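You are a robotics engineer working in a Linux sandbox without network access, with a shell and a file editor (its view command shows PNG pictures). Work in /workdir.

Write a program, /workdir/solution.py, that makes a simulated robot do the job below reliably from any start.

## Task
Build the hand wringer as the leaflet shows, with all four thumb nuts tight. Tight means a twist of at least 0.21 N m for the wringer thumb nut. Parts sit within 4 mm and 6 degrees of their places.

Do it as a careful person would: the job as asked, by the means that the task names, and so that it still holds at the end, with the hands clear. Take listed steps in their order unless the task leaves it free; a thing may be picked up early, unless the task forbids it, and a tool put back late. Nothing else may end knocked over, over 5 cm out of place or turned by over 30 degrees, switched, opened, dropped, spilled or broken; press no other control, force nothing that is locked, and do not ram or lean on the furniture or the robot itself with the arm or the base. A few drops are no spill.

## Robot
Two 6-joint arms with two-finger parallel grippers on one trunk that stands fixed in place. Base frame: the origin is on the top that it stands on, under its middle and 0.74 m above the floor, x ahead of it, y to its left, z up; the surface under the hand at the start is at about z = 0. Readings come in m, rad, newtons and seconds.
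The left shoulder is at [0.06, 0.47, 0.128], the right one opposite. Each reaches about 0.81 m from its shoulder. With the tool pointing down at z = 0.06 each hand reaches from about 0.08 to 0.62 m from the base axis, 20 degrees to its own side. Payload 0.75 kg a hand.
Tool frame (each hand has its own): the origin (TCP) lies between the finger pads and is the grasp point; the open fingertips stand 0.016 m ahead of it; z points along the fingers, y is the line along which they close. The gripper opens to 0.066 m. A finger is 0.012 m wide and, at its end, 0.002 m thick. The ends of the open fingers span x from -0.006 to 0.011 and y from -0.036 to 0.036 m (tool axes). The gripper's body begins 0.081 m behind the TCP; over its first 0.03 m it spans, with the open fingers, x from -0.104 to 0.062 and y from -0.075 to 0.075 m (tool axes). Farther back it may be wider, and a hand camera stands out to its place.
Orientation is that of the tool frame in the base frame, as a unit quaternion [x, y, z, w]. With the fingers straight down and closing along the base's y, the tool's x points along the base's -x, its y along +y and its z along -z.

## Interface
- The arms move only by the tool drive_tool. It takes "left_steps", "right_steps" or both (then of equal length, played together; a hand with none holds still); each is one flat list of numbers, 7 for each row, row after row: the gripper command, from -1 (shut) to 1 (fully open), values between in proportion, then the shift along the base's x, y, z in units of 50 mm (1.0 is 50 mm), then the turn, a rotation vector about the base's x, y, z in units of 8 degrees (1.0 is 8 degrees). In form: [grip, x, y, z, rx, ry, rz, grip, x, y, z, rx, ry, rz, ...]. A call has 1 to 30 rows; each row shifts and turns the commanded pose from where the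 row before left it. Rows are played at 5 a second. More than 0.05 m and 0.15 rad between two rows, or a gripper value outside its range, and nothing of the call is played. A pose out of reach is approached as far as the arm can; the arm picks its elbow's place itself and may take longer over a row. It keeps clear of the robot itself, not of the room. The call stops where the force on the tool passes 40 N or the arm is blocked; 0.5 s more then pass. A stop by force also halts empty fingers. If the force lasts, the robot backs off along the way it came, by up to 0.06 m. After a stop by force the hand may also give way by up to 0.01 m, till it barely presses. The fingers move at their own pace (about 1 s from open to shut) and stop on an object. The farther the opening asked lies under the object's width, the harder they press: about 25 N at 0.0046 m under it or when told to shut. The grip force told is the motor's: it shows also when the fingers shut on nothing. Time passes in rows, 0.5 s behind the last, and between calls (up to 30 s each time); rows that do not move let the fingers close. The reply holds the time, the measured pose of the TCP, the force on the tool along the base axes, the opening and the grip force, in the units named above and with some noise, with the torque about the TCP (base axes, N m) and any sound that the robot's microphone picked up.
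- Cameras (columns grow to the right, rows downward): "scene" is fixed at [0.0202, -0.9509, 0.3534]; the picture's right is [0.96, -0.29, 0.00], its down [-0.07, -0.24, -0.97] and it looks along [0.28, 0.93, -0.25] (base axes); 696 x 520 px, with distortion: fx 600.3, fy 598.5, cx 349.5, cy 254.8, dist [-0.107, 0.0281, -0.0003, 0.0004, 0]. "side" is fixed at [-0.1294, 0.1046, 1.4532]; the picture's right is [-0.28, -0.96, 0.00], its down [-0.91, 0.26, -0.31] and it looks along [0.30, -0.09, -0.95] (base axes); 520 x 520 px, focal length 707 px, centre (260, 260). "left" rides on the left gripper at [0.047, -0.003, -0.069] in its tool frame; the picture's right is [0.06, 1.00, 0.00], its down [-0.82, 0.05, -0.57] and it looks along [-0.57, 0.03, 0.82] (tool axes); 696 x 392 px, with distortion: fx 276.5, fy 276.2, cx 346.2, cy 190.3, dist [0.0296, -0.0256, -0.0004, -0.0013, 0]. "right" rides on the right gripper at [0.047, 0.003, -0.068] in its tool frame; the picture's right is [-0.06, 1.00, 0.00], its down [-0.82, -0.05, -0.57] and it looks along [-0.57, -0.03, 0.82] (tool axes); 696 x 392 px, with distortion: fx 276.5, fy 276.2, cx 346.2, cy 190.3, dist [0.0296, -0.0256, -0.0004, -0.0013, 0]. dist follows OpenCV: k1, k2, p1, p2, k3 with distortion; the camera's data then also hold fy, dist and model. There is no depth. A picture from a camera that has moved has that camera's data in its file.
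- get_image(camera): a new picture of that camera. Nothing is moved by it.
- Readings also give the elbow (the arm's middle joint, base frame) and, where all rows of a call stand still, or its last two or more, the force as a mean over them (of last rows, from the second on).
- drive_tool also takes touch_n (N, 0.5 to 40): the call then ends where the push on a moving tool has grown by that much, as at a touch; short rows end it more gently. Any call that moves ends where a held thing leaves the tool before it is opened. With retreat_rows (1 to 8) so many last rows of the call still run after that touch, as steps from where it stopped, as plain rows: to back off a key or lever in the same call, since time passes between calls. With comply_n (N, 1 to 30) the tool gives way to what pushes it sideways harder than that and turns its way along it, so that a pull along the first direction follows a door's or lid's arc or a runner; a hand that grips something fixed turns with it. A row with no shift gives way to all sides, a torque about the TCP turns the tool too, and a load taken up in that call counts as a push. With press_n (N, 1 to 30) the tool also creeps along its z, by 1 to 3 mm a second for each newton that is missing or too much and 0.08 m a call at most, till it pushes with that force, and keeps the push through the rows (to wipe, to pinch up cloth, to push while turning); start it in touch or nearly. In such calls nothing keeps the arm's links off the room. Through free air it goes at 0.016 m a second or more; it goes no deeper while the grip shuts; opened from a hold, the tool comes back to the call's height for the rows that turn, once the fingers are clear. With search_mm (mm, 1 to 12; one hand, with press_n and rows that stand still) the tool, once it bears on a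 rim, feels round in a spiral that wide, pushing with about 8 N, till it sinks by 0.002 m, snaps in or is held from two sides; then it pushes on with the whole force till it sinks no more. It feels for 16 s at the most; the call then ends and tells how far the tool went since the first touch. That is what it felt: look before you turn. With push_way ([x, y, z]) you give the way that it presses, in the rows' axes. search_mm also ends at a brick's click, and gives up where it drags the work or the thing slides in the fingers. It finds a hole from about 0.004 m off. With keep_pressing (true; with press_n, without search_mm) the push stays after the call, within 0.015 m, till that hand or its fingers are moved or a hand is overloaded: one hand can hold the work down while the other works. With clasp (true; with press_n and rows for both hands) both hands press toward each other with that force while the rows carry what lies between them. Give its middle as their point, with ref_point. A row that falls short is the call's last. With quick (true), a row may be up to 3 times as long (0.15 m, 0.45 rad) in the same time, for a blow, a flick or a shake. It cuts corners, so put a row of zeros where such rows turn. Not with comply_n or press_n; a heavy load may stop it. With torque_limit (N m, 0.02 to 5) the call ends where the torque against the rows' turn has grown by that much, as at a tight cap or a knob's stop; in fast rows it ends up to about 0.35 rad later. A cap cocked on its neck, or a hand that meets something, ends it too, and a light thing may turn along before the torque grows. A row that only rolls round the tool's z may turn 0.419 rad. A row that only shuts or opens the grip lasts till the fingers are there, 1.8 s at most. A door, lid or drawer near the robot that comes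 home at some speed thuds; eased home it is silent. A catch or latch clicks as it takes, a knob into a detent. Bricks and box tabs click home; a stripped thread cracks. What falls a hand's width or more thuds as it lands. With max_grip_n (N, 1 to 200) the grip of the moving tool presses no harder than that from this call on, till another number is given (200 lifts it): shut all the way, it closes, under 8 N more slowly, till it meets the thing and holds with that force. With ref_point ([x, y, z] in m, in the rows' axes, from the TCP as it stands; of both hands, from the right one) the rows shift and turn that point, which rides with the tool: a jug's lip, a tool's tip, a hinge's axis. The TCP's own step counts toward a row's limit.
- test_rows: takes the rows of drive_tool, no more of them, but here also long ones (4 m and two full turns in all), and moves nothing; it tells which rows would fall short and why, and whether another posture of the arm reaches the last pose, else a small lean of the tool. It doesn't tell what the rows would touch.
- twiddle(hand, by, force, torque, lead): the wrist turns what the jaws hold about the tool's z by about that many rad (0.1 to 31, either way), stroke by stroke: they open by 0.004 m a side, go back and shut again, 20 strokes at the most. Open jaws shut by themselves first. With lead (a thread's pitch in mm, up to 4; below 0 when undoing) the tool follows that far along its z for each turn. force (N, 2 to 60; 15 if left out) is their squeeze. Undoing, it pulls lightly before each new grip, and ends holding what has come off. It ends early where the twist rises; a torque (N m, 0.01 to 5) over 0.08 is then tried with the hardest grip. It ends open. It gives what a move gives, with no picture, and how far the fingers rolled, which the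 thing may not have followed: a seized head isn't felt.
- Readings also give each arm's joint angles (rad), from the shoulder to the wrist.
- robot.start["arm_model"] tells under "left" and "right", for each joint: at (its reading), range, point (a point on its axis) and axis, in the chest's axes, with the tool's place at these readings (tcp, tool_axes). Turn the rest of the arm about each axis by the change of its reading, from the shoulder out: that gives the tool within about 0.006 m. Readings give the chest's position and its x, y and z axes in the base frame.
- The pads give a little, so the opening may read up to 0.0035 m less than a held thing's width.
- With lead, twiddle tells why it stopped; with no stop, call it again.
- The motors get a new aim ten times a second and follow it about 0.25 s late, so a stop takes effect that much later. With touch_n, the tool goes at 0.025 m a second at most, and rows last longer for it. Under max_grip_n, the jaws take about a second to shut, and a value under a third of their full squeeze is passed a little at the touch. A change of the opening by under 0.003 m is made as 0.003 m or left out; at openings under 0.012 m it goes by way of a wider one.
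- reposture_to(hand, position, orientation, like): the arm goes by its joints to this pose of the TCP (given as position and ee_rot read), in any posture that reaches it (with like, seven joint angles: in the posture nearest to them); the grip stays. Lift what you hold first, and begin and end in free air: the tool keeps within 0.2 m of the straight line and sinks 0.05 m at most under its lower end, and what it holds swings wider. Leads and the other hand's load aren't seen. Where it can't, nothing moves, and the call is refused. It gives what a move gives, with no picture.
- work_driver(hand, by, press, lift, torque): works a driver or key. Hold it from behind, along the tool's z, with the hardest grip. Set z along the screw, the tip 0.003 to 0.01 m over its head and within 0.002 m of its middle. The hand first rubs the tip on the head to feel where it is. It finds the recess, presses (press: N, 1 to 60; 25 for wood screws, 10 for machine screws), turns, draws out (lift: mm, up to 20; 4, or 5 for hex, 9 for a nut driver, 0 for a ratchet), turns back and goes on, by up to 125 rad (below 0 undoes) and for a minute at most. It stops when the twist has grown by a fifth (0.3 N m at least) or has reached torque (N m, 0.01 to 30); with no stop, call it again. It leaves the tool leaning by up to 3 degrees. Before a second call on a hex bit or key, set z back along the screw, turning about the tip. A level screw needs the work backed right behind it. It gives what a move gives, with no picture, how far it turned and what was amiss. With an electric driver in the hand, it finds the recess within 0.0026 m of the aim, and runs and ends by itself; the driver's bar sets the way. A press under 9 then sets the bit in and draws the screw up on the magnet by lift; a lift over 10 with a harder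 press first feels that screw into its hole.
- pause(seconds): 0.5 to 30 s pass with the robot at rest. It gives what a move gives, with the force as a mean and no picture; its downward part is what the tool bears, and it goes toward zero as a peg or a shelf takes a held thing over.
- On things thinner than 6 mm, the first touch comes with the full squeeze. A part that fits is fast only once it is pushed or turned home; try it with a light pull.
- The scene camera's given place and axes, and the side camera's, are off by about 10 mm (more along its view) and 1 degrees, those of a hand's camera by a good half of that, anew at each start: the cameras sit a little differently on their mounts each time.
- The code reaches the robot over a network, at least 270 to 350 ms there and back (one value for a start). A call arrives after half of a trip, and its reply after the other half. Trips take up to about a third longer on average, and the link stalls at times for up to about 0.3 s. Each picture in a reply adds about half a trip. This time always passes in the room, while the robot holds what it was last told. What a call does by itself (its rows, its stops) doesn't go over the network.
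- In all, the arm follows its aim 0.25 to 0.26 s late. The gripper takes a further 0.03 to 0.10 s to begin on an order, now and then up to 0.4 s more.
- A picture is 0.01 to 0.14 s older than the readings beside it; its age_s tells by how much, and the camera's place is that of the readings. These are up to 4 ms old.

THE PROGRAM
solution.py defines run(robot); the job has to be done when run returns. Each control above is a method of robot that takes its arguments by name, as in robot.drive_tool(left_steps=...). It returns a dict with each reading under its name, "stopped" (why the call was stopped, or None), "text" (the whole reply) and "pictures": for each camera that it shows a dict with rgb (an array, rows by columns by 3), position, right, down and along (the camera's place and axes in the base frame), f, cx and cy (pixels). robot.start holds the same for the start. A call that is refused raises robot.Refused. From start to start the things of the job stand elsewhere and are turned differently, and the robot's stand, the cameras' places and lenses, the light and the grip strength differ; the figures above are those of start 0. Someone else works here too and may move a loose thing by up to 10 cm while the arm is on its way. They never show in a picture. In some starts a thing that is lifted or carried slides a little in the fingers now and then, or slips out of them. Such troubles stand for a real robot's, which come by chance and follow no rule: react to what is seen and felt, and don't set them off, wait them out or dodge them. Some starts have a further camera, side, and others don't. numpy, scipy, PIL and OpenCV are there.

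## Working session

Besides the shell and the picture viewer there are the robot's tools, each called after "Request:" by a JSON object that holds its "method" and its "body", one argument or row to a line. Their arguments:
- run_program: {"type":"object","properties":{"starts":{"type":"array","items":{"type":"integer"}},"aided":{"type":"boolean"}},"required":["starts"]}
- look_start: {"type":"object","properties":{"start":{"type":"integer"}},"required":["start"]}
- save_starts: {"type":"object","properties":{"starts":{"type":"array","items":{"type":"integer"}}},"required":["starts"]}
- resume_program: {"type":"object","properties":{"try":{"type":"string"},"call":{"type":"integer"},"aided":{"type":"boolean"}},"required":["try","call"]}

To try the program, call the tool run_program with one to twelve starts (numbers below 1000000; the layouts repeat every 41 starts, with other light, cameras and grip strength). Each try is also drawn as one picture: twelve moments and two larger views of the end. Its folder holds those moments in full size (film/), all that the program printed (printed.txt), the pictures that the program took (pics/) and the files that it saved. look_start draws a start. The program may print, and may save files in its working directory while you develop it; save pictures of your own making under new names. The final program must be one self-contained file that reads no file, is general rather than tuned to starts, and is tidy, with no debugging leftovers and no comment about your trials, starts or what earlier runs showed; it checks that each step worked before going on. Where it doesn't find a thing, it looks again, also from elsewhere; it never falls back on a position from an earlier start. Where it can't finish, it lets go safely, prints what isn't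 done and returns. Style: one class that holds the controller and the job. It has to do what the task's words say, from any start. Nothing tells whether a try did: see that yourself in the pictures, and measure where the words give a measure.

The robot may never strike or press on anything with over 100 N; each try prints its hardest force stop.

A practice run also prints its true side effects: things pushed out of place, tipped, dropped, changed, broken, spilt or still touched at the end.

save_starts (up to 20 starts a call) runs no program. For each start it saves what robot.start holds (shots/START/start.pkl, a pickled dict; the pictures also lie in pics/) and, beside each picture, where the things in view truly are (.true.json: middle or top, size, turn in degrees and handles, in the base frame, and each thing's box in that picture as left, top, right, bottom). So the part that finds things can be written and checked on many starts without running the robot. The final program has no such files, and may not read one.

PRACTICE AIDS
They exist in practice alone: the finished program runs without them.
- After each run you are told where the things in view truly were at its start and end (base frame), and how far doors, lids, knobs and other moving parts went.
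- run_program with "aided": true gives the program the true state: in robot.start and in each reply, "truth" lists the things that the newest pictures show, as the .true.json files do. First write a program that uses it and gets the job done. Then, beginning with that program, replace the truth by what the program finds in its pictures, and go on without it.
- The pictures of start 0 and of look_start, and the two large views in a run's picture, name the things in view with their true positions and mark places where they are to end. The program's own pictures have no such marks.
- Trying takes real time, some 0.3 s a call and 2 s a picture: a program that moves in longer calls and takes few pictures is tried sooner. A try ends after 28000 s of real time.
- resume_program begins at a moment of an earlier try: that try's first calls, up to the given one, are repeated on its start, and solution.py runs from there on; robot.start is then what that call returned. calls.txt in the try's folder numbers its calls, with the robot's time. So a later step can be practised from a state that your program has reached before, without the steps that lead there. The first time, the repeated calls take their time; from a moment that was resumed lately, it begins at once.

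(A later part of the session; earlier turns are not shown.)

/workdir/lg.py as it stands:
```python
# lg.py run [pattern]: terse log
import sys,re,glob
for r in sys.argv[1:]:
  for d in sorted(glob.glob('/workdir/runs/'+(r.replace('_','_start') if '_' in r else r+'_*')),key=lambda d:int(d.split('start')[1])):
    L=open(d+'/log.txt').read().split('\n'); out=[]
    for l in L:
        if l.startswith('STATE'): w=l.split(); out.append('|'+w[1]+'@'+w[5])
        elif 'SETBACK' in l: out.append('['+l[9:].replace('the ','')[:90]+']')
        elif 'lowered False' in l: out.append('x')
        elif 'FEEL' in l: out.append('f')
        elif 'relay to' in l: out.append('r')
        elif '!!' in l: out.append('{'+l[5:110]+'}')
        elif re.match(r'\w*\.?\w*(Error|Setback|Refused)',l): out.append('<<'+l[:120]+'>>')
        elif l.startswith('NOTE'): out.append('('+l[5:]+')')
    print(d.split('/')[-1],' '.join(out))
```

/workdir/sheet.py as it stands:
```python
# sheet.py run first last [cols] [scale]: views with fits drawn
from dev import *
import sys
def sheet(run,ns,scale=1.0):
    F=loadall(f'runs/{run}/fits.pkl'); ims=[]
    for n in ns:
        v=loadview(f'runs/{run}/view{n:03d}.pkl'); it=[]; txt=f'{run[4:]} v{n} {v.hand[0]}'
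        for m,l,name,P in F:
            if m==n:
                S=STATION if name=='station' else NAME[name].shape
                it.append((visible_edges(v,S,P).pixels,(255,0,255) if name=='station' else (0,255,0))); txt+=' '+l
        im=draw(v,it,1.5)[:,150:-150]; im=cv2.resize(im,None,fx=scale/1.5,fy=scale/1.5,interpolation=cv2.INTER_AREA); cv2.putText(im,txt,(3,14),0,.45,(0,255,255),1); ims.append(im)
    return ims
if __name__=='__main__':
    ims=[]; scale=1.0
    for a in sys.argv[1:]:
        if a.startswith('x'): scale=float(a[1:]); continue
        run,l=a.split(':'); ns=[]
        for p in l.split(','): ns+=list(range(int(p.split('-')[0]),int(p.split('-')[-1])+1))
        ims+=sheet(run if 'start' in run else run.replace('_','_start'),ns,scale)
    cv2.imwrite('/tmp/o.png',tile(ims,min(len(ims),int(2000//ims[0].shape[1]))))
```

Request:
{"method": "run_program", "body": {
  "starts": [8,9,20,23,0,1],
  "aided": true
}}

```text
start 8: the program ran to its end; ended at 296 s after 115 calls; force stops 0; side effects: wr pan is still touched; picture: runs/013_start8/film.png
truly, at the start (base frame, m): drip pan middle [0.227, 0.001, 0.018], turned 40.0 degrees; drive roller middle [0.327, 0.277, 0.05], turned -90.0 degrees; pressure roller middle [0.247, 0.29, 0.05], turned -90.0 degrees; tall bearing block middle [0.423, -0.231, 0.029], turned -14.0 degrees; short bearing block middle [0.334, -0.38, 0.019], turned 162.0 degrees; tall bearing block middle [0.509, -0.292, 0.029], turned 90.0 degrees; short bearing block middle [0.438, -0.365, 0.019], turned -90.0 degrees; wringer yoke middle [0.48, 0.349, 0.019], turned -73.0 degrees; rubber buffer middle [0.511, -0.386, 0.019], turned -167.0 degrees; rubber buffer middle [0.297, -0.214, 0.019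], turned -70.0 degrees; rubber buffer middle [0.289, -0.143, 0.019], turned 131.0 degrees; rubber buffer middle [0.383, -0.319, 0.019], turned -21.0 degrees; wringer thumb nut middle [0.489, -0.243, 0.017], turned 103.0 degrees; wringer thumb nut middle [0.462, -0.405, 0.017], turned 163.0 degrees; wringer thumb nut middle [0.351, -0.209, 0.017], turned -94.0 degrees; wringer thumb nut middle [0.227, -0.374, 0.017], turned 83.0 degrees
truly, at the end (base frame, m): drip pan middle [0.392, -0.007, 0.081], turned 61.0 degrees; drive roller middle [0.328, 0.277, 0.05], turned -90.0 degrees; pressure roller middle [0.248, 0.29, 0.05], turned -90.0 degrees; tall bearing block middle [0.423, -0.231, 0.029], turned -14.0 degrees; short bearing block middle [0.334, -0.38, 0.019], turned 162.0 degrees; tall bearing block middle [0.509, -0.292, 0.029], turned 90.0 degrees; short bearing block middle [0.438, -0.365, 0.019], turned -90.0 degrees; wringer yoke middle [0.48, 0.349, 0.019], turned -73.0 degrees; rubber buffer middle [0.511, -0.386, 0.019], turned -167.0 degrees; rubber buffer middle [0.297, -0.214, 0.019], turned -70.0 degrees; rubber buffer middle [0.289, -0.143, 0.019], turned 131.0 degrees; rubber buffer middle [0.383, -0.319, 0.019], turned -21.0 degrees; wringer thumb nut middle [0.489, -0.243, 0.017], turned 103.0 degrees; wringer thumb nut middle [0.462, -0.405, 0.017], turned 163.0 degrees; wringer thumb nut middle [0.351, -0.209, 0.017], turned -94.0 degrees; wringer thumb nut middle [0.227, -0.374, 0.017], turned 83.0 degrees

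start 9: the program ran to its end; ended at 845 s after 352 calls; force stops 1, the hardest at 40 N; side effects: wr pan is still touched; picture: runs/013_start9/film.png
truly, at the start (base frame, m): drip pan middle [0.197, 0.099, 0.018], turned -76.0 degrees; drive roller middle [0.327, 0.327, 0.05], turned -90.0 degrees; pressure roller middle [0.247, 0.34, 0.05], turned -90.0 degrees; tall bearing block middle [0.438, -0.15, 0.029], turned -90.0 degrees; short bearing block middle [0.398, -0.241, 0.019], turned -18.0 degrees; tall bearing block middle [0.508, -0.355, 0.029], turned -173.0 degrees; short bearing block middle [0.431, -0.337, 0.019], turned -144.0 degrees; wringer yoke middle [0.488, 0.404, 0.019], turned -53.0 degrees; rubber buffer middle [0.325, -0.064, 0.019], turned 116.0 degrees; rubber buffer middle [0.339, -0.363, 0.019], turned 117.0 degrees; rubber buffer middle [0.281, -0.277, 0.019], turned -147.0 degrees; rubber buffer middle [0.247, -0.346, 0.019], turned -118.0 degrees; wringer thumb nut middle [0.268, -0.229, 0.017], turned 171.0 degrees; wringer thumb nut middle [0.198, -0.354, 0.017], turned -96.0 degrees; wringer thumb nut middle [0.204, -0.197, 0.017], turned 174.0 degrees; wringer thumb nut middle [0.508, -0.272, 0.017], turned 95.0 degrees
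truly, at the end (base frame, m): drip pan middle [0.414, 0.026, 0.082], turned -122.0 degrees; drive roller middle [0.328, 0.329, 0.05], turned -90.0 degrees; pressure roller middle [0.248, 0.342, 0.05], turned -90.0 degrees; tall bearing block middle [0.439, -0.148, 0.029], turned -90.0 degrees; short bearing block middle [0.399, -0.239, 0.019], turned -17.0 degrees; tall bearing block middle [0.509, -0.353, 0.029], turned -173.0 degrees; short bearing block middle [0.432, -0.335, 0.019], turned -144.0 degrees; wringer yoke middle [0.489, 0.406, 0.019], turned -53.0 degrees; rubber buffer middle [0.326, -0.062, 0.019], turned 116.0 degrees; rubber buffer middle [0.34, -0.361, 0.019], turned 117.0 degrees; rubber buffer middle [0.282, -0.275, 0.019], turned -147.0 degrees; rubber buffer middle [0.248, -0.344, 0.019], turned -118.0 degrees; wringer thumb nut middle [0.269, -0.227, 0.017], turned 171.0 degrees; wringer thumb nut middle [0.199, -0.352, 0.017], turned -96.0 degrees; wringer thumb nut middle [0.205, -0.195, 0.017], turned 174.0 degrees; wringer thumb nut middle [0.509, -0.27, 0.017], turned 95.0 degrees

start 20: the program ran to its end; ended at 442 s after 185 calls; force stops 0; side effects: none; picture: runs/013_start20/film.png
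truly, at the start (base frame, m): drip pan middle [0.225, 0.048, 0.018], turned 85.0 degrees; drive roller middle [0.327, 0.277, 0.05], turned -90.0 degrees; pressure roller middle [0.247, 0.29, 0.05], turned -90.0 degrees; tall bearing block middle [0.494, -0.267, 0.029], turned 148.0 degrees; short bearing block middle [0.393, -0.298, 0.019], turned -100.0 degrees; tall bearing block middle [0.317, -0.139, 0.029], turned 3.0 degrees; short bearing block middle [0.48, -0.377, 0.019], turned 50.0 degrees; wringer yoke middle [0.484, 0.37, 0.019], turned -111.0 degrees; rubber buffer middle [0.311, 0.118, 0.019], turned -51.0 degrees; rubber buffer middle [0.208, -0.143, 0.019], turned -94.0 degrees; rubber buffer middle [0.372, -0.422, 0.019], turned 126.0 degrees; rubber buffer middle [0.227, -0.355, 0.019], turned -150.0 degrees; wringer thumb nut middle [0.328, -0.409, 0.017], turned -156.0 degrees; wringer thumb nut middle [0.22, -0.42, 0.017], turned 113.0 degrees; wringer thumb nut middle [0.383, -0.232, 0.017], turned 103.0 degrees; wringer thumb nut middle [0.208, -0.191, 0.017], turned 64.0 degrees
truly, at the end (base frame, m): drip pan middle [0.425, 0.001, 0.032], turned 90.0 degrees; drive roller middle [0.423, -0.012, 0.064], turned -90.0 degrees; pressure roller middle [0.247, 0.29, 0.05], turned -90.0 degrees; tall bearing block middle [0.423, -0.098, 0.085], turned 90.0 degrees; short bearing block middle [0.393, -0.298, 0.019], turned -100.0 degrees; tall bearing block middle [0.423, 0.098, 0.085], turned 90.0 degrees; short bearing block middle [0.48, -0.377, 0.019], turned 50.0 degrees; wringer yoke middle [0.484, 0.37, 0.019], turned -111.0 degrees; rubber buffer middle [0.311, 0.118, 0.019], turned -51.0 degrees; rubber buffer middle [0.208,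 -0.143, 0.019], turned -94.0 degrees; rubber buffer middle [0.372, -0.422, 0.019], turned 126.0 degrees; rubber buffer middle [0.227, -0.355, 0.019], turned -150.0 degrees; wringer thumb nut middle [0.328, -0.409, 0.017], turned -156.0 degrees; wringer thumb nut middle [0.22, -0.42, 0.017], turned 113.0 degrees; wringer thumb nut middle [0.383, -0.232, 0.017], turned 103.0 degrees; wringer thumb nut middle [0.208, -0.191, 0.017], turned 64.0 degrees

start 23: the program ran to its end; ended at 1806 s after 770 calls; force stops 0; side effects: wr pan is still touched; picture: runs/013_start23/film.png
truly, at the start (base frame, m): drip pan middle [0.21, 0.046, 0.018], turned 147.0 degrees; drive roller middle [0.327, 0.277, 0.05], turned -90.0 degrees; pressure roller middle [0.247, 0.29, 0.05], turned -90.0 degrees; tall bearing block middle [0.292, -0.414, 0.029], turned -101.0 degrees; short bearing block middle [0.414, -0.261, 0.019], turned -177.0 degrees; tall bearing block middle [0.493, -0.316, 0.029], turned -114.0 degrees; short bearing block middle [0.453, -0.412, 0.019], turned 97.0 degrees; wringer yoke middle [0.443, 0.323, 0.019], turned 79.0 degrees; rubber buffer middle [0.316, -0.098, 0.019], turned 160.0 degrees; rubber buffer middle [0.414, -0.19, 0.019], turned -110.0 degrees; rubber buffer middle [0.275, -0.157, 0.019], turned 151.0 degrees; rubber buffer middle [0.37, -0.296, 0.019], turned 91.0 degrees; wringer thumb nut middle [0.326, -0.225, 0.017], turned 121.0 degrees; wringer thumb nut middle [0.32, -0.28, 0.017], turned -85.0 degrees; wringer thumb nut middle [0.196, -0.204, 0.017], turned -151.0 degrees; wringer thumb nut middle [0.358, -0.152, 0.017], turned 48.0 degrees
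truly, at the end (base frame, m): drip pan middle [0.406, -0.034, 0.084], turned 49.0 degrees; drive roller middle [0.328, 0.277, 0.05], turned -90.0 degrees; pressure roller middle [0.248, 0.29, 0.05], turned -90.0 degrees; tall bearing block middle [0.292, -0.414, 0.029], turned -101.0 degrees; short bearing block middle [0.414, -0.261, 0.019], turned -177.0 degrees; tall bearing block middle [0.493, -0.316, 0.029], turned -114.0 degrees; short bearing block middle [0.453, -0.412, 0.019], turned 97.0 degrees; wringer yoke middle [0.444, 0.323, 0.019], turned 79.0 degrees; rubber buffer middle [0.316, -0.098, 0.019], turned 160.0 degrees; rubber buffer middle [0.414, -0.19, 0.019], turned -110.0 degrees; rubber buffer middle [0.275, -0.157, 0.019], turned 151.0 degrees; rubber buffer middle [0.37, -0.296, 0.019], turned 91.0 degrees; wringer thumb nut middle [0.326, -0.225, 0.017], turned 121.0 degrees; wringer thumb nut middle [0.32, -0.28, 0.017], turned -85.0 degrees; wringer thumb nut middle [0.196, -0.204, 0.017], turned -151.0 degrees; wringer thumb nut middle [0.358, -0.152, 0.017], turned 48.0 degrees

start 0: the program ran to its end; ended at 489 s after 181 calls; force stops 0; side effects: none; picture: runs/013_start0/film.png
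truly, at the start (base frame, m): drip pan middle [0.216, 0.039, 0.018], turned -96.0 degrees; drive roller middle [0.327, 0.277, 0.05], turned -90.0 degrees; pressure roller middle [0.247, 0.29, 0.05], turned -90.0 degrees; tall bearing block middle [0.417, -0.246, 0.029], turned 103.0 degrees; short bearing block middle [0.234, -0.159, 0.019], turned 29.0 degrees; tall bearing block middle [0.407, -0.161, 0.029], turned -85.0 degrees; short bearing block middle [0.518, -0.366, 0.018], turned 108.0 degrees; wringer yoke middle [0.529, 0.318, 0.018], turned -2.0 degrees; rubber buffer middle [0.362, -0.373, 0.019], turned -178.0 degrees; rubber buffer middle [0.502, -0.183, 0.019], turned 0.0 degrees; rubber buffer middle [0.302, -0.207, 0.019], turned -171.0 degrees; rubber buffer middle [0.264, -0.424, 0.019], turned -24.0 degrees; wringer thumb nut middle [0.19, -0.235, 0.017], turned 61.0 degrees; wringer thumb nut middle [0.191, -0.332, 0.017], turned 12.0 degrees; wringer thumb nut middle [0.228, -0.086, 0.017], turned 82.0 degrees; wringer thumb nut middle [0.427, -0.427, 0.017], turned 118.0 degrees
truly, at the end (base frame, m): drip pan middle [0.423, 0.002, 0.032], turned -90.0 degrees; drive roller middle [0.424, -0.013, 0.064], turned -90.0 degrees; pressure roller middle [0.247, 0.29, 0.05], turned -90.0 degrees; tall bearing block middle [0.424, 0.098, 0.085], turned 90.0 degrees; short bearing block middle [0.234, -0.159, 0.019], turned 29.0 degrees; tall bearing block middle [0.407, -0.161, 0.029], turned -85.0 degrees; short bearing block middle [0.518, -0.366, 0.018], turned 108.0 degrees; wringer yoke middle [0.529, 0.318, 0.018], turned -2.0 degrees; rubber buffer middle [0.362, -0.373, 0.019], turned -178.0 degrees; rubber buffer middle [0.502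, -0.183, 0.019], turned 0.0 degrees; rubber buffer middle [0.302, -0.207, 0.019], turned -171.0 degrees; rubber buffer middle [0.264, -0.424, 0.019], turned -24.0 degrees; wringer thumb nut middle [0.19, -0.235, 0.017], turned 61.0 degrees; wringer thumb nut middle [0.191, -0.332, 0.017], turned 12.0 degrees; wringer thumb nut middle [0.228, -0.086, 0.017], turned 82.0 degrees; wringer thumb nut middle [0.427, -0.427, 0.017], turned 118.0 degrees

start 1: the program ran to its end; ended at 1134 s after 449 calls; force stops 0; side effects: none; picture: runs/013_start1/film.png
truly, at the start (base frame, m): drip pan middle [0.179, -0.005, 0.017], turned -38.0 degrees; drive roller middle [0.327, 0.277, 0.05], turned -90.0 degrees; pressure roller middle [0.247, 0.29, 0.05], turned -90.0 degrees; tall bearing block middle [0.532, -0.335, 0.027], turned 132.0 degrees; short bearing block middle [0.267, -0.209, 0.019], turned 60.0 degrees; tall bearing block middle [0.445, -0.339, 0.029], turned 29.0 degrees; short bearing block middle [0.339, -0.435, 0.018], turned 38.0 degrees; wringer yoke middle [0.493, 0.354, 0.019], turned 37.0 degrees; rubber buffer middle [0.402, -0.407, 0.019], turned -81.0 degrees; rubber buffer middle [0.3, -0.305, 0.019], turned 15.0 degrees; rubber buffer middle [0.454, -0.15, 0.019], turned -3.0 degrees; rubber buffer middle [0.431, -0.196, 0.019], turned -29.0 degrees; wringer thumb nut middle [0.2, -0.318, 0.017], turned 158.0 degrees; wringer thumb nut middle [0.213, -0.149, 0.017], turned -121.0 degrees; wringer thumb nut middle [0.367, -0.178, 0.017], turned -177.0 degrees; wringer thumb nut middle [0.466, -0.44, 0.009], turned 113.0 degrees
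truly, at the end (base frame, m): drip pan middle [0.421, 0.002, 0.032], turned 90.0 degrees; drive roller middle [0.424, -0.013, 0.064], turned -90.0 degrees; pressure roller middle [0.248, 0.29, 0.05], turned -90.0 degrees; tall bearing block middle [0.533, -0.335, 0.027], turned 132.0 degrees; short bearing block middle [0.267, -0.209, 0.019], turned 60.0 degrees; tall bearing block middle [0.424, 0.097, 0.085], turned 90.0 degrees; short bearing block middle [0.339, -0.435, 0.018], turned 38.0 degrees; wringer yoke middle [0.493, 0.354, 0.019], turned 37.0 degrees; rubber buffer middle [0.402, -0.407, 0.019], turned -81.0 degrees; rubber buffer middle [0.3, -0.305, 0.019], turned 15.0 degrees; rubber buffer middle [0.454, -0.15, 0.019], turned -3.0 degrees; rubber buffer middle [0.431, -0.196, 0.019], turned -29.0 degrees; wringer thumb nut middle [0.2, -0.318, 0.017], turned 158.0 degrees; wringer thumb nut middle [0.213, -0.149, 0.017], turned -121.0 degrees; wringer thumb nut middle [0.367, -0.178, 0.017], turned -177.0 degrees; wringer thumb nut middle [0.466, -0.44, 0.009], turned 113.0 degrees
```

```bash
cd /workdir; python lg.py 013
```

```text
013_start0 |cal@58 |drip0@222 |drive0@312 |tall0@378 r f |tall1@489 [no hand can get at a tall bearing block] [no hand can get at a tall bearing block] [no hand can get at a tall bearing block] [no hand can get at a tall bearing block] [no hand can get at a tall bearing block] [no hand can get at a tall bearing block] [no hand can get at a tall bearing block] [no hand can get at a tall bearing block] [no hand can get at a tall bearing block] [no hand can get at a tall bearing block] [no hand can get at a tall bearing block] [no hand can get at a tall bearing block] [no hand can get at a tall bearing block] [no hand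 can get at a tall bearing block] <<vis.Setback: the tall bearing block could not be fitted>>
013_start1 |cal@54 |drip0@162 [drip pan cannot be put anywhere with this grip] [drip pan cannot be put anywhere with this grip] x x x x x [drip pan does not go into its place] [drip pan cannot be put anywhere with this grip] x x |drive0@930 |tall0@1012 r f |tall1@1134 [there is no free way for left arm] [there is no free way for left arm] [there is no free way for left arm] [there is no free way for left arm] [there is no free way for left arm] [there is no free way for left arm] [there is no free way for left arm] [there is no free way for left arm] [there is no free way for left arm] [there is no free way for left arm] [there is no free way for left arm] [there is no free way for left arm] [there is no free way for left arm] [there is no free way for left arm] <<vis.Setback: the tall bearing block could not be fitted>>
013_start8 |cal@49 |drip0@125 x x {#114 stopped in row 4 (right hand): the arm was blocked; the commanded pose is now the measured one []} [right arm was stopped: stopped in row 4 (right hand): arm was blocked; commanded pose is n] <<vis.Setback: the right arm was stopped: stopped in row 4 (right hand): the arm was blocked; the commanded pose is now th>> <<vis.Setback: there is no free way for the right arm>>
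013_start9 |cal@54 |drip0@129 x x x x {#162 stopped in row 4 (left hand): the force on the tool passed its limit at 40 N (the readings are from } [drip pan does not go into its place] x [drip pan is not in fingers as it should be] [drip pan cannot be put anywhere with this grip] x [drip pan is not in fingers as it should be] [drip pan is not in fingers as it should be] <<vis.Setback: the drip pan is not in the fingers as it should be>> <<vis.Setback: there is no free way for the left arm>>
013_start20 |cal@47 |drip0@124 x |drive0@247 |tall0@317 f |tall1@378 |pressure0@442 [there is no free way for right arm] [there is no free way for right arm] [there is no free way for right arm] [there is no free way for right arm] [there is no free way for right arm] [there is no free way for right arm] [there is no free way for right arm] [there is no free way for right arm] [there is no free way for right arm] [there is no free way for right arm] [there is no free way for right arm] [there is no free way for right arm] [there is no free way for right arm] [there is no free way for right arm] <<vis.Setback: the pressure roller could not be fitted>>
013_start23 |cal@47 |drip0@132 [drip pan is not in fingers as it should be] x x x x x [drip pan does not go into its place] [drip pan cannot be put anywhere with this grip] [drip pan cannot be put anywhere with this grip] [drip pan is not in fingers as it should be] {#308 stopped in row 11 (left hand): the held thing left the tool; the commanded pose is now the measured } [left arm was stopped: stopped in row 11 (left hand): held thing left tool; commanded pose ] [drip pan cannot be put anywhere with this grip] [drip pan cannot be put anywhere with this grip] [drip pan cannot be put anywhere with this grip] [drip pan cannot be put anywhere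 with this grip] x x x x x [drip pan does not go into its place] x x x {#671 stopped in row 4 (left hand): the arm was blocked (hand on something outside); the commanded pose is} {#703 stopped in row 4 (left hand): the arm was blocked (hand on something outside); the commanded pose is} [drip pan does not go into its place] x [drip pan is not in fingers as it should be] <<vis.Setback: the drip pan is not in the fingers as it should be>> <<vis.Setback: there is no free way for the left arm>>
```

```bash
cd /workdir; for s in 8 20 0; do echo == $s; sed -n '/STATE drip0/,/STATE drive0/p' runs/013_start$s/log.txt | grep -v '^    \|^  File' | head -34; done;  echo == 9; sed -n '/STATE drip0/,/STATE drive0/p' runs/013_start9/log.txt | grep -v '^    \|^  File' | head -30
```

```text
== 8
STATE drip0 call 41 t 125 cpu 69
 plan drip pan right cost 2.58 [230.4  -1.4  19. ] up [-0. -0.  1.] lean 8 w3 cpu 8.6
  examine v20 drip pan True 0.68 [ 0.2  0.1 -0.3] [ 0.   0.1 -0. ]
  confirm v21 drip pan True 0.52 [ 0.  -0.4  0.7] [-0.2  0.   0. ]
  grip v22r 0.49 share 0.32 [0.4 0.6 0.6] [ 0.5 -0.1 -0.1] T[-3.6  2.9 -1. ] t0
  grip v23r 0.55 share 0.32 [ 0.  -0.6  0.1] [ 0.5 -0.2 -0. ] T[-3.7  4.3 -0.6] t1
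  aim v23 [ 0.6 -0.5  0.6] [0.1 0.  0.1] lean 7 off [-25.5  15.1  19.3]
  grip v24l 0.54 share 0.52 [ 1.5 -0.4  0.5] [ 0.9  1.8 -0.4] T[-4.1  5.3 -0.4] t1
  grip v25l 0.41 share 0.65 [0.8 0.9 1.1] [-0.2 -0.9  0.1] T[-3.4  6.6  2.1] t3
  grip v26l 0.41 share 0.65 [-0.1  0.1  0.2] [-0.1 -0.1 -0. ] T[-2.8  6.4  2. ] t2
  entry [ 0.2 -0.3 -0.6] [ 0.2  0.  -0.1]
  grip v27l 0.44 share 0.62 [-2.  -0.1 -0.9] [0.1 0.  0.3] T[-2.7  4.7  1.4] t2
  grip v28l 0.57 share 0.51 [-10.    1.1 -10. ] [-0.4 -9.7 -0.4] T[-2.5 -4.4 -8.6] t4
  lowered False [-0.2  9.5 12.9] [9.9 0.2 0.3]
  grip v29r 0.35 share 0.33 [-0.1 -0.8  0.9] [-0.2 -0.2  0.1] T[-3.3 -5.2 -7.3] t4
  aim v29 [ 0.3 -0.  -0.1] [-0.  0.  0.] lean 2 off [ 2.1 12.9 18.4]
  grip v30l 0.53 share 0.55 [10.4 -1.2  4. ] [0.1 2.1 0.3] T[-4.9  5.2 -4.4] t4
  grip v31l 0.43 share 0.46 [-0.8  1.1  8.7] [-0.4  2.4 -0.3] T[-2.8  4.9  5.4] t3
  grip v32l 0.41 share 0.60 [-2.5  0.3 -3. ] [ 0.1 -0.8 -0.1] T[-2.6  2.2  2. ] t1
  grip v33l 0.48 share 0.52 [ 0.2  0.6 -0.6] [-0.3  7.   0.3] T[-2.2  1.8 -6.8] t5
  grip v34l 0.50 share 0.66 [-1.2 -0.2  1.6] [-0.6  1.4 -0.1] T[-2.4  1.6 -6.1] t1
  entry [ 0.1  1.2 -0.8] [-1.2  0.4  0.2]
  grip v35l 0.51 share 0.64 [0.3 0.2 0.3] [-0.2  0.1 -0.1] T[-2.5  1.9 -5.4] t1
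  grip v36l 0.70 share 0.43 [-0.1 -0.4 -2.8] [0.2 0.2 0.6] T[-1.4  1.9 -5.9] t3
  lowered False [2.1 0.9 8. ] [ 0.1 -0.4 -0.5]
  grip v37r 0.56 share 0.34 [-5.4 -0.6  9. ] [-0.2 -0.5 -0.4] T[-3.6 -5.3 -1.5] t0
  aim v37 [ 1.1 -0.   0.9] [0.1 0.2 0. ] lean 10 off [-24.4  20.4  11.3]
  grip v38l 0.45 share 0.52 [-1.6 -1.5 -1.3] [ 0.2  1.6 -0.3] T[-5.3 -7.2 -3.8] t1
  !! #114 stopped in row 4 (right hand): the arm was blocked; the commanded pose is now the measured one []
 SETBACK the right arm was stopped: stopped in row 4 (right hand): the arm was blocked; the commanded pose is now the measured one
Traceback (most recent call last):
vis.Setback: the right arm was stopped: stopped in row 4 (right hand): the arm was blocked; the commanded pose is now the measured one

During handling of the above exception, another exception occurred:
== 20
STATE drip0 call 42 t 124 cpu 76
 plan drip pan left cost 2.57 [223.9  48.6  18.1] up [-0.  0.  1.] lean 7 w3 cpu 8.2
  examine v20 drip pan True 0.73 [0.1 0.2 1.6] [-0.1 -0.1  0.2]
  confirm v21 drip pan True 0.54 [-0.5 -0.2  0.3] [-0.  -0.  -0.2]
  grip v22l 0.32 share 0.31 [-0.1  1.2  0.9] [-0.6 -0.7 -0.4] T[-1.9 -0.7 -1.2] t1
  grip v23l 0.43 share 0.32 [-0.8  0.3  0.9] [ 0.2 -0.2  0.1] T[-2.4  0.3  0.4] t1
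  aim v23 [0.3 0.4 0.1] [0. 0. 0.] lean 7 off [-1.4 -0.6 -1.4]
  grip v24r 0.50 share 0.52 [ 0.2  1.4 -2.2] [0.  0.5 0.6] T[-3.5 -0.5 -2.3] t1
  grip v25r 0.55 share 0.63 [ 1.8 -0.7 -0. ] [-0.1  0.4  0.1] T[-2.4 -1.3 -1.5] t0
  grip v26r 0.54 share 0.62 [ 0.2 -0.   0.1] [ 0.5  0.2 -0.2] T[-2.3 -2.1 -1.5] t0
  entry [ 0.1  0.7 -0.6] [0.2 0.7 0.2]
  grip v27r 0.45 share 0.62 [-1.1  0.  -2.5] [-0.6  0.7  0.5] T[-3.2 -1.2 -4.4] t0
  lowered False [ 2.  -0.2 40.2] [ 0.8 -0.6 -0.3]
  grip v28l 0.49 share 0.29 [ 0.1 -0.7  0.4] [-1.4 -0.3 -0.3] T[-2.5 -1.6 -4.5] t1
  aim v28 [ 0.  -0.5  0.4] [ 0.  0. -0.] lean 8 off [-1.8 -0.4 -0.7]
  grip v29r 0.59 share 0.55 [ 3.  -1.5  3.5] [-0.5  1.   0.1] T[ 0.  -4.4 -0.5] t2
  grip v30r 0.50 share 0.61 [-1.8 -0.5 -1.5] [ 0.4 -0.7 -0.2] T[ 0.1 -1.9 -1.1] t3
  grip v31r 0.52 share 0.61 [-0.7 -0.2 -0.4] [ 0.5  0.4 -0. ] T[ 0.1 -1.1 -2.2] t2
  entry [ 0.  -0.4  0.8] [0.2 0.5 0.1]
  grip v32r 0.48 share 0.55 [-0.8 -0.5 -1.2] [-0.1 -0.6 -0.1] T[ 0.3 -0.5 -2.5] t2
  grip v33r 0.67 share 0.37 [-1.1 -0.  -1.1] [-0.7 -0.3 -0.4] T[ 1.4  1.3 -2.8] t0
  lowered True [ 0.7 -0.8  2.4] [ 0.  -0.8  0.3]
STATE drive0 call 95 t 247 cpu 98
== 0
STATE drip0 call 68 t 222 cpu 97
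 plan drip pan right cost 2.57 [215.8  40.3  19.3] up [-0. -0.  1.] lean 7 w3 cpu 7.0
  examine v32 drip pan True 0.75 [-2.9 -0.9 -1.5] [ 0. -0.  0.]
  confirm v33 drip pan True 0.49 [ 0.9 -0.2 -0.7] [-0.1 -0.1 -0.1]
  grip v34r 0.50 share 0.30 [ 0.3 -0.1  0.5] [ 0.5 -0.   0.6] T[ 2.6 -0.7  1.6] t0
  grip v35r 0.54 share 0.31 [ 0.1 -0.4  0.3] [0.1 0.  0. ] T[ 2.8 -1.8  0.4] t1
  aim v35 [ 0.2 -1.4 -1.5] [ 0.  0. -0.] lean 8 off [ 0.4 15.7 20.3]
  grip v36l 0.54 share 0.55 [ 0.7 -1.5 -0.7] [-0.2  0.4  0. ] T[ 0.7 -0.6  0.1] t1
  grip v37l 0.53 share 0.74 [ 1.1 -0.9  1.8] [-0.5 -0.2 -0.5] T[-0.8 -0.6  0.4] t1
  grip v38l 0.53 share 0.72 [0.3 2.  3.5] [0.3 0.9 0. ] T[ 1.3 -0.   3.8] t0
  grip v39l 0.54 share 0.71 [1.3 0.3 0.3] [-0.2 -0.   0.3] T[1.9 0.7 2.6] t0
  grip v40l 0.56 share 0.71 [ 0.6 -0.1  0.4] [-0.1  0.2  0.1] T[1.1 1.6 2.3] t0
  entry [-0.  -1.2 -0.8] [-0.3  0.1 -0.2]
  grip v41l 0.55 share 0.69 [0.9 0.2 0.7] [ 0.1  0.5 -0.1] T[1.2 2.2 3.1] t0
  grip v42l 0.61 share 0.37 [-0.   0.2 -0.8] [0.1 1.9 0.3] T[1.9 2.3 3.2] t1
  lowered True [-0.8 -0.9  0.3] [-2.   0.1 -0.2]
STATE drive0 call 107 t 312 cpu 114
== 9
STATE drip0 call 42 t 129 cpu 76
 plan drip pan left cost 2.57 [195.2  98.7  19.7] up [-0. -0.  1.] lean 8 w3 cpu 7.2
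  examine v20 drip pan True 0.70 [-0.4 -1.1  0.3] [-0.4 -1.5  0.1]
  confirm v21 drip pan True 0.45 [-0.   0.5 -0.5] [-0.  -0.1 -0. ]
  grip v22l 0.37 share 0.33 [-1.2  0.8  1.4] [ 0.2 -0.6  0.5] T[2.5 2.1 0. ] t2
  grip v23l 0.39 share 0.33 [-1.2 -0.1  0.7] [-0.1  0.7 -0.1] T[2.4 3.5 1. ] t1
  aim v23 [ 1.1 -0.2 -0. ] [-0.   0.1  0. ] lean 8 off [-50.8  27.3  -0.8]
  grip v24r 0.51 share 0.45 [ 3.3 -1.2  0.6] [0.3 1.8 0.1] T[4.1 0.5 2.1] t0
  grip v25r 0.51 share 0.68 [-4.5  1.6 -8.9] [-0.2  3.7 -0.7] T[ 2.1  3.4 -7.7] t2
  grip v26r 0.50 share 0.70 [-0.3  0.4  1.4] [ 0.  -1.4  0.2] T[ 2.2  3.1 -6.5] t5
  grip v27r 0.55 share 0.65 [-0.7  0.2  4.7] [-0.3  3.8  0.5] T[ 1.3  6.  -3.2] t4
  grip v28r 0.57 share 0.69 [-0.3  0.2  0.4] [-0.1  0.7  0.4] T[ 1.4  5.8 -2.9] t0
  entry [ 0.  -0.9  0.2] [ 0.5 -0.  -0.5]
  grip v29r 0.59 share 0.63 [ 0.1 -0.   2.1] [-0.   6.5  0.2] T[ 1.3  5.3 -2.7] t6
  lowered False [ 0.2 -1.4 34.9] [ 6.1 -0.2 -0.2]
  grip v30l 0.42 share 0.35 [ 0.2 -0.8  0.2] [0.2 1.4 0.3] T[ 1.8  4.6 -4. ] t2
  aim v30 [ 0.5  0.5 -0.4] [-0.1  0.1 -0. ] lean 24 off [-26.2 -14.7   0.5]
  grip v31r 0.56 share 0.49 [1.1 1.1 0.7] [0.7 0.  0.2] T[ 0.6  3.6 -2.6] t0
  grip v32r 0.56 share 0.70 [-0.3 -0.8  0.9] [-0.7  0.5  0.3] T[ 1.1  5.  -2.2] t1
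  entry [-0.   0.3 -1.2] [ 0.5 -0.8 -0.1]
  grip v33r 0.56 share 0.66 [2.7 0.2 0.8] [-0.3  1.7  0.3] T[ 1.9  3.3 -0.6] t4
  lowered False [ 0.1  1.1 37.1] [ 1.6 -0.6 -0.3]
  grip v34l 0.33 share 0.35 [-0.7 -0.6 -0.9] [-0.1 -0.1 -0.2] T[ 1.8  2.4 -3.2] t3
  aim v34 [-0.   0.4 -0.6] [-0.1  0.1 -0. ] lean 26 off [-25.4 -14.8   1.1]
  grip v35r 0.64 share 0.45 [12.7  0.6  5.1] [0.2 6.5 0. ] T[ 1.7 -6.7  7.6] t3
  grip v36r 0.54 share 0.71 [-10.5  -0.2  -3.8] [-0.1 -5.4 -0.3] T[1.7 1.5 0. ] t4
  grip v37r 0.56 share 0.68 [ 0.1 -0.2 -0.8] [-0.   0.7 -0.3] T[ 1.7  1.5 -0.9] t2
  grip v38r 0.55 share 0.68 [-0.2 -0.3  0.3] [0.1 0.1 0.1] T[ 1.6  1.8 -0.6] t1
  entry [-0.  -0.3  0.4] [-0.1  0.1 -0.2]
  grip v39r 0.63 share 0.64 [-2.8 -0.3  0. ] [-0.3  1.3  0. ] T[ 2.5  4.7 -2.1] t1
```

```bash
cd /workdir; python sheet.py x1.3 013_8:24,25,28 013_9:24,25,29 013_20:26,27,33
```

```text
(no output)
```

View /tmp/o.png

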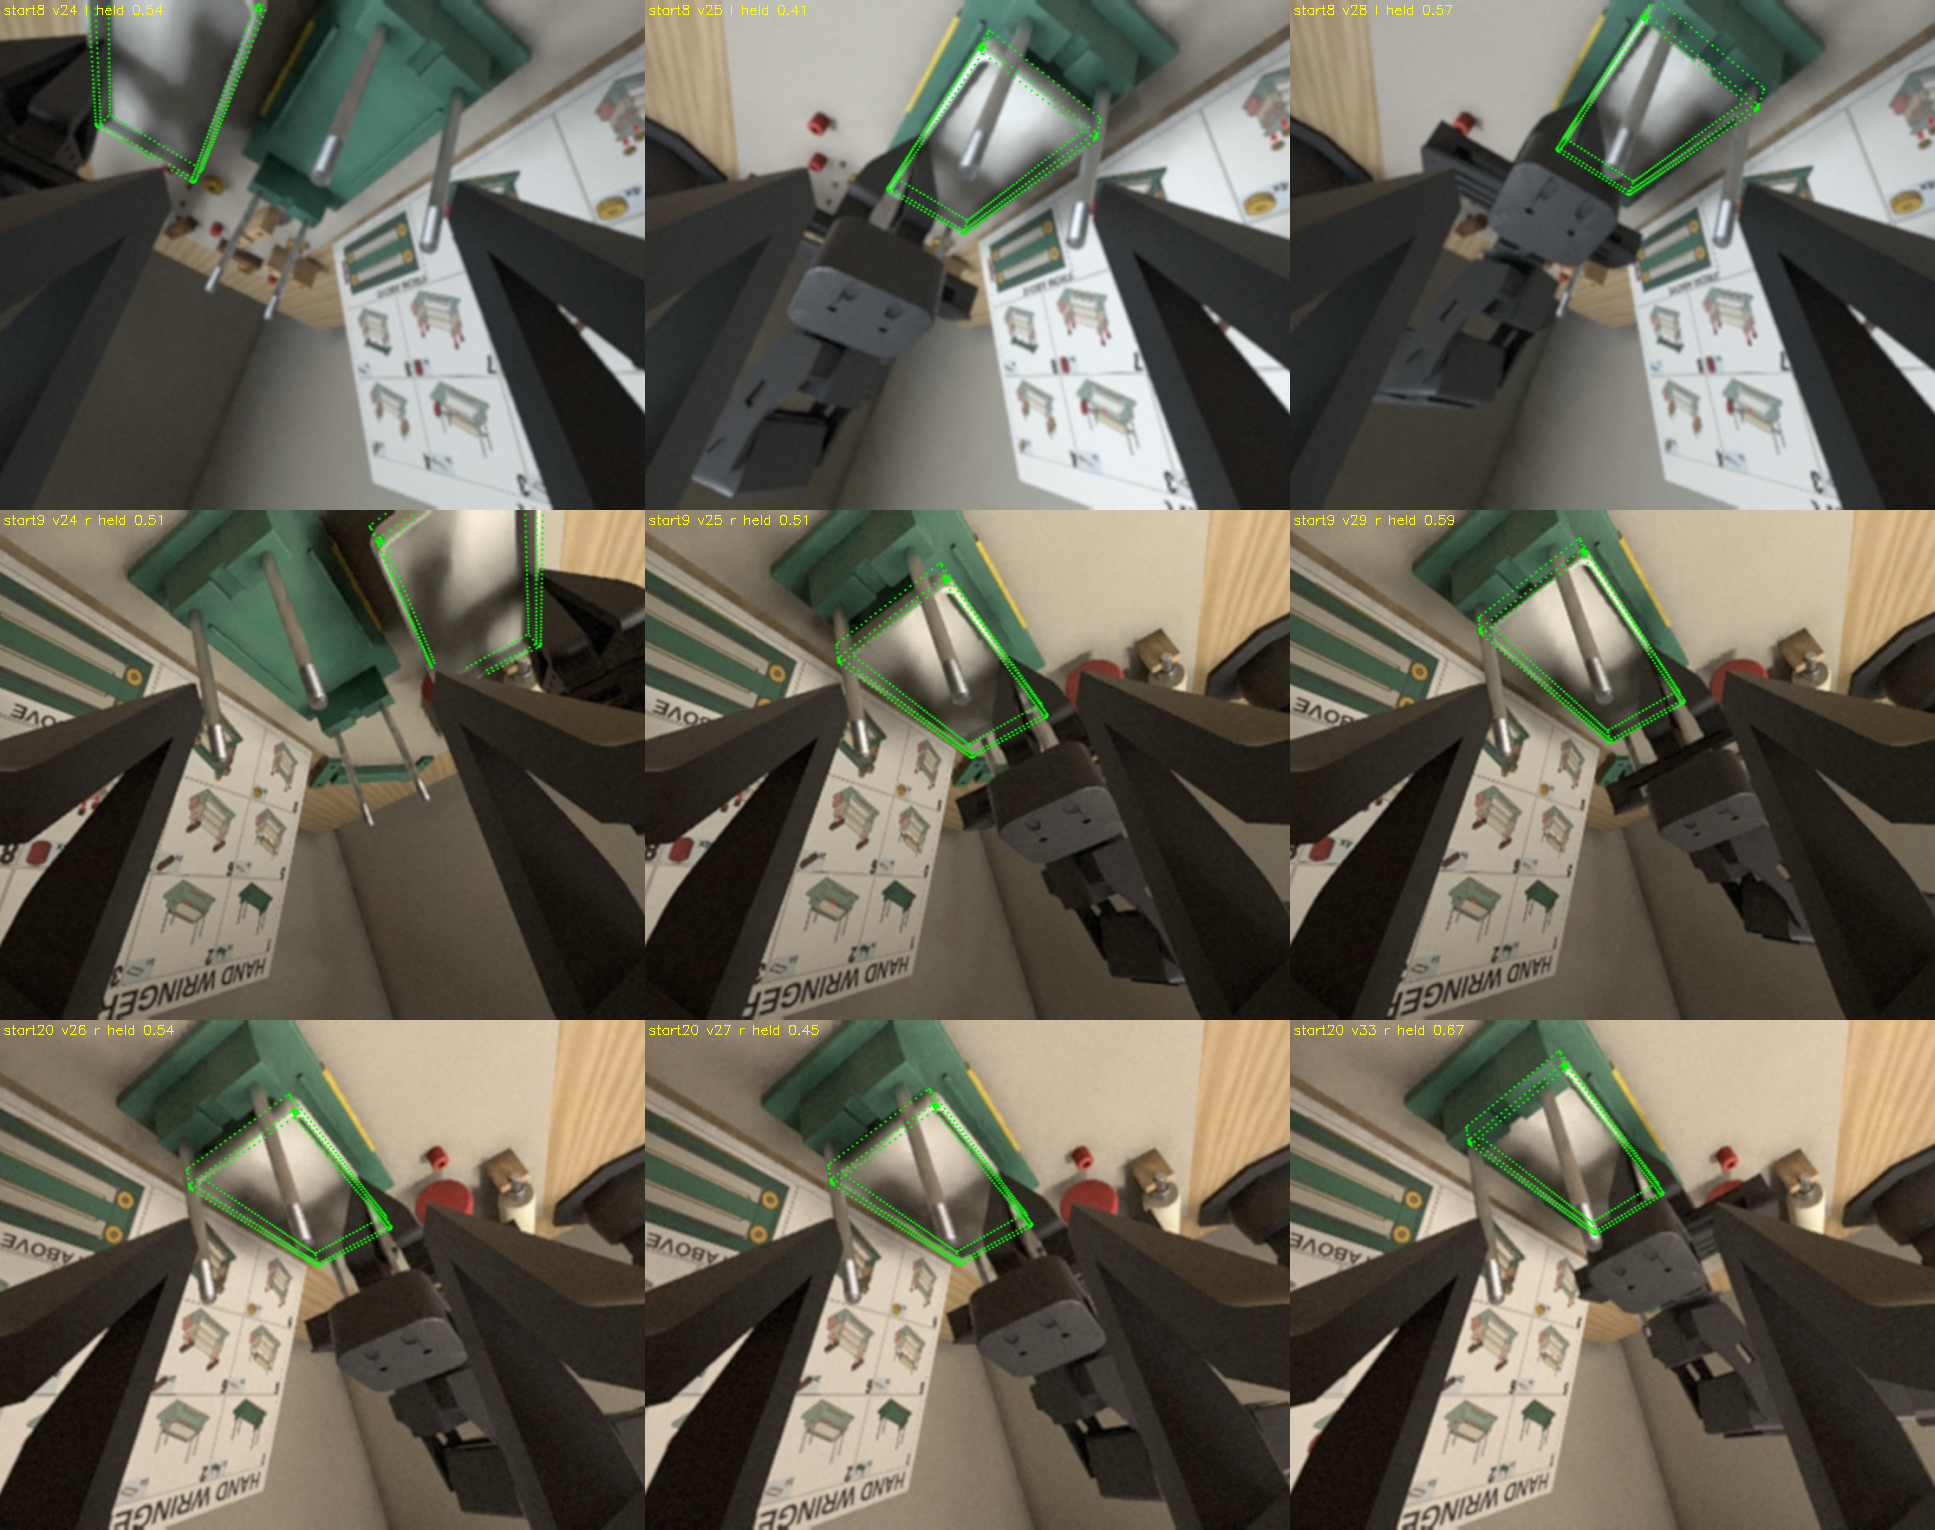

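```bash
cd /workdir; for s in 0 1 20; do echo == $s; sed -n '/STATE drive0/,/SETBACK/p' runs/013_start$s/log.txt | grep -v '^    \|^  File' | grep -v 'plan\|exam\|STATE' | cut -c1-150 | head -34; done
```

```text
== 0
  confirm v44 drive roller True 0.65 [1.1 1.3 0.3] [ 0.9 -0.   0.1]
  grip v45l 0.71 share 0.58 [-2.2  0.3 -0.9] [-0.1  4.9 -0.3] T[ 1.4 -2.5 -1.3] t13
  grip v46l 0.73 share 0.59 [ 0.  -0.1  0.5] [0.1 0.  0.2] T[ 1.8 -2.  -0. ] t37
  aim v46 [-0.2  0.6  0.2] [-0.  -0.2 -0.1] lean 35 off [-1.4 -3.  -6.2]
  grip v47r 0.58 share 0.82 [2.  0.8 0.1] [ 0.  -0.   0.1] T[ 0.3 -3.7 -0.3] t37
  grip v48r 0.70 share 0.75 [-0.1 -0.8  0.3] [0.  0.2 0. ] T[ 1.4 -3.   0.4] t38
  entry [-0.3  0.4 -1.8] [0.3 0.  0.1]
  grip v49r 0.70 share 0.73 [ 0.1  0.  -0. ] [-0.1  0.  -0.2] T[ 1.3 -2.5  0.5] t37
  grip v50r 0.70 share 0.67 [-0.2  0.   0.1] [0.  0.2 0.1] T[ 0.9 -2.4  1. ] t38
  lowered True [ 0.2 -0.2 -0.4] [0.1 0.1 0.4]
  grip v52r 0.75 share 0.73 [ 0.  -0.  -0.6] [-0.2 -0.3  0.2] T[ 1.6 -1.3 -1.9] t0
  relay to [231.7  32.2  29.3] up [0. 0. 1.] lean 8
  grip v53r 0.75 share 0.73 [ 0.3 -0.1  1.1] [ 0.2 -0.3  0.1] T[1.9 1.3 1.6] t1
  grip v56l 0.80 share 0.69 [0.  0.6 0.1] [ 0.1 -0.7  0.3] T[ 2.7 -2.4  0.4] t0
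  grip v57l 0.49 share 0.71 [-0.4 -0.1  0. ] [-0.3 -0.5  0.4] T[ 0.4 -0.1 -0.3] t0
  aim v57 [0.4 0.4 0.7] [-0.2 -0.3  0.3] lean 16 off [-15.1  24.9   0.6]
  grip v58l 0.44 share 0.70 [-0.1 -0.1  0. ] [ 0.1  0.1 -0.2] T[ 0.1 -0.9 -0.5] t1
  entry [-0.  -0.3  1. ] [ 0.  -0.2  0.3]
  FEEL [ 0.3 -0.9  3.3] [-0.4 -0.6  0.2] -> [-0.9 -0.7 -0.5] [-0.3 -0.1 -0.1]
  grip v59l 0.50 share 0.71 [-0.1 -0.6  0.3] [-0.5 -0.  -0.3] T[-0.1 -1.2  0.2] t1
  grip v60l 0.80 share 0.54 [ 0.4 -1.2 -0.3] [-0.3  0.1  0.3] T[ 0.1 -2.2 -0.3] t1
  lowered True [ 1.  -0.1  0.3] [-0.3 -0.4 -0.5]
 SETBACK no hand can get at a tall bearing block
== 1
  confirm v105 drive roller True 0.64 [0.6 0.7 0.9] [ 0.2  0.  -0.1]
  grip v106l 0.58 share 0.56 [ 7.   1.  -5.1] [-0.2  6.9 -0.9] T[-3.1 -7.5 -2.7] t17
  grip v107l 0.57 share 0.57 [ 2.7  0.2 -1.2] [ 0.  -0.1  0. ] T[ -2.9 -11.1  -0.7] t38
  aim v107 [-0.2  1.3 -0.6] [ 0.  -0.1  0. ] lean 36 off [-1.3  3.6 -9.6]
  grip v108r 0.59 share 0.74 [-10.8   0.3   4.4] [ 0.   2.2 -0.1] T[-2.4  0.7  0.2] t39
  grip v109r 0.76 share 0.88 [ 1.6 -0.7  1.2] [0.1 0.1 0.1] T[-3.6 -0.6  1.7] t39
  grip v110r 0.75 share 0.87 [-0.1 -0.2  0.3] [0.  0.1 0.1] T[-3.5  0.3  1.4] t39
  grip v111r 0.75 share 0.88 [ 0.2  0.2 -0.1] [-0.   0.  -0.1] T[-3.2 -0.8  1.4] t39
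  entry [-0.2  0.1 -1.1] [-0.  -0.2 -0. ]
  grip v112r 0.76 share 0.87 [ 0.1  0.1 -0.1] [0.1 0.1 0.2] T[-3.6 -0.2  1.5] t39
  grip v113r 0.74 share 0.80 [-0.1 -0.   0.2] [-0.   0.1 -0.1] T[-3.2 -0.7  1.5] t39
  lowered True [-0.3  0.1 -0.1] [-0.1 -0.   0.3]
  grip v115r 0.76 share 0.84 [ 0.4  0.7 -0.8] [ 0.7 -0.3  0.1] T[-4.6 -1.  -0.5] t0
  relay to [236.3  -1.6  29.3] up [0. 0. 1.] lean 8
  grip v116r 0.79 share 0.84 [-0.2  0.3  1. ] [ 0.4 -0.8  0.3] T[-2.2  1.4 -0.6] t0
  grip v119l 0.79 share 0.65 [-0.4  1.3 -0.1] [ 1.3 -0.5  0.2] T[-3.8  1.7  1. ] t1
  grip v120l 0.78 share 0.63 [ 0.7 -0.5 -0.3] [-0.7  0.4 -0.1] T[-3.1  2.4 -0.1] t0
  aim v120 [ 0.4 -1.6  0.9] [ 0.1 -0.1 -0. ] lean 15 off [-15.2  27.8  -3.8]
  grip v121l 0.77 share 0.63 [-0.4 -0.2  0.5] [-0.2 -0.1  0. ] T[-3.7  2.7 -0.2] t0
  entry [ 0.6  1.  -0.6] [-0.3 -0.2 -0.1]
  FEEL [1.2 2.1 3.9] [-0.2 -0.4  0.3] -> [-0.1 -0.9 -0.2] [ 0.3  0.4 -0.1]
  grip v122l 0.74 share 0.65 [ 0.  -0.1 -0.3] [-0.2 -0.4  0.1] T[-2.9  2.5  0.1] t1
  grip v123l 0.75 share 0.51 [0.1 0.3 0.4] [-0.2  0.1 -0.1] T[-3.4  2.4 -0.2] t0
  lowered True [ 0.3 -0.7 -1. ] [-0.1  0.1  0.2]
 SETBACK there is no free way for the left arm
== 20
  confirm v35 drive roller True 0.60 [-0.   1.4  0.8] [-0.2  0.  -0. ]
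  grip v36l 0.63 share 0.57 [-1.6 -1.1 -0.3] [-0.1  1.2 -0.2] T[-0.5 -2.4 -1.4] t11
  grip v37l 0.64 share 0.57 [-0.7  0.3  0.5] [0.1 0.1 0.4] T[-0.1 -1.5 -1.8] t27
  aim v37 [-0.3  0.9  0.7] [-0.   0.1  0.1] lean 22 off [ 1.2 -2.6 -2.4]
  grip v38r 0.52 share 0.75 [ 0.9  0.1 -0.7] [-0.1  0.  -0.5] T[ 0.2 -2.5 -1. ] t26
  grip v39r 0.68 share 0.78 [0.6 0.1 1.5] [ 0.  -0.3  0.1] T[ 0.5 -2.3  0.1] t26
  entry [ 0.3 -0.5 -1. ] [-0.2  0.  -0.1]
  grip v40r 0.72 share 0.77 [-0.   0.1 -0.1] [0.  0.1 0.1] T[-0.2 -2.  -0.5] t26
  grip v41r 0.71 share 0.75 [ 0.   0.1 -0.2] [-0.   0.2 -0.1] T[ 0.  -1.9 -0.6] t26
  lowered True [ 0.8  1.  -0.2] [ 0.3 -0.2  0. ]
  grip v43l 0.83 share 0.82 [-0.5 -1.  -0.6] [-0.6  0.   0.4] T[ 0.9 -0.9 -2. ] t1
  grip v44l 0.68 share 0.74 [ 3.2  0.7 -3. ] [-0.1  0.6 -0.4] T[ 2.5 -1.9 -1.7] t1
  aim v44 [ 0.5  0.4 -0.2] [-0.2 -0.  -0. ] lean 38 off [-20.6 -50.7   0. ]
  grip v45l 0.81 share 0.82 [-2.1  0.4  2.4] [ 0.1 -0.6  0.5] T[-1.5 -1.9 -1. ] t1
  entry [ 3.6  0.5 -0.7] [ 0.2 -0.6 -0.9]
  FEEL [3.5 1.2 7. ] [-0.3 -0.8  0.4] -> [ 0.5 -0.2  1.9] [-0.  -0.2  0.5]
  grip v46l 0.83 share 0.82 [-0.   0.1 -0. ] [ 0.   0.1 -0.1] T[-1.3 -2.4 -1.6] t0
  grip v47l 0.83 share 0.43 [0.1 0.1 0. ] [-0.1  0.4 -0. ] T[-0.3 -1.3 -0.6] t0
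  lowered True [ 0.4 -0.2  1.5] [-0.1  0.3  0.3]
  grip v49r 0.79 share 0.85 [-0.2  0.1 -0.7] [ 0.7 -0.4  0.5] T[ 0.7 -0.3 -0.2] t1
  grip v50r 0.78 share 0.85 [ 0.5  0.2 -0.1] [-0.1  0.1  0.1] T[1.5 0.1 0.2] t1
  aim v50 [-0.8 -0.5  0. ] [ 0.1 -0.3  0. ] lean 7 off [  0.1 -24.7  18.9]
  grip v51r 0.80 share 0.85 [ 0.5 -0.   0.6] [-0.1 -0.  -0.1] T[0.7 0.  0.5] t0
  entry [-0.   0.6 -0.4] [-0.1 -0.2  0.2]
  grip v52r 0.80 share 0.85 [-0.5  0.3 -0.4] [0.1 0.1 0. ] T[1.1 0.1 0.4] t0
  grip v53r 0.77 share 0.46 [ 0.1 -0.3  0.3] [0.1 0.7 0.1] T[ 0.9 -0.2  0.1] t0
  lowered True [-0.3 -0.2 -0.4] [ 0.1  0.7 -0.1]
 SETBACK there is no free way for the right arm
```

```bash
cd /workdir; python sheet.py x1.1 013_1:105,106,107,110 012_9:34,56 013_20:44,45
```

```text
(no output)
```

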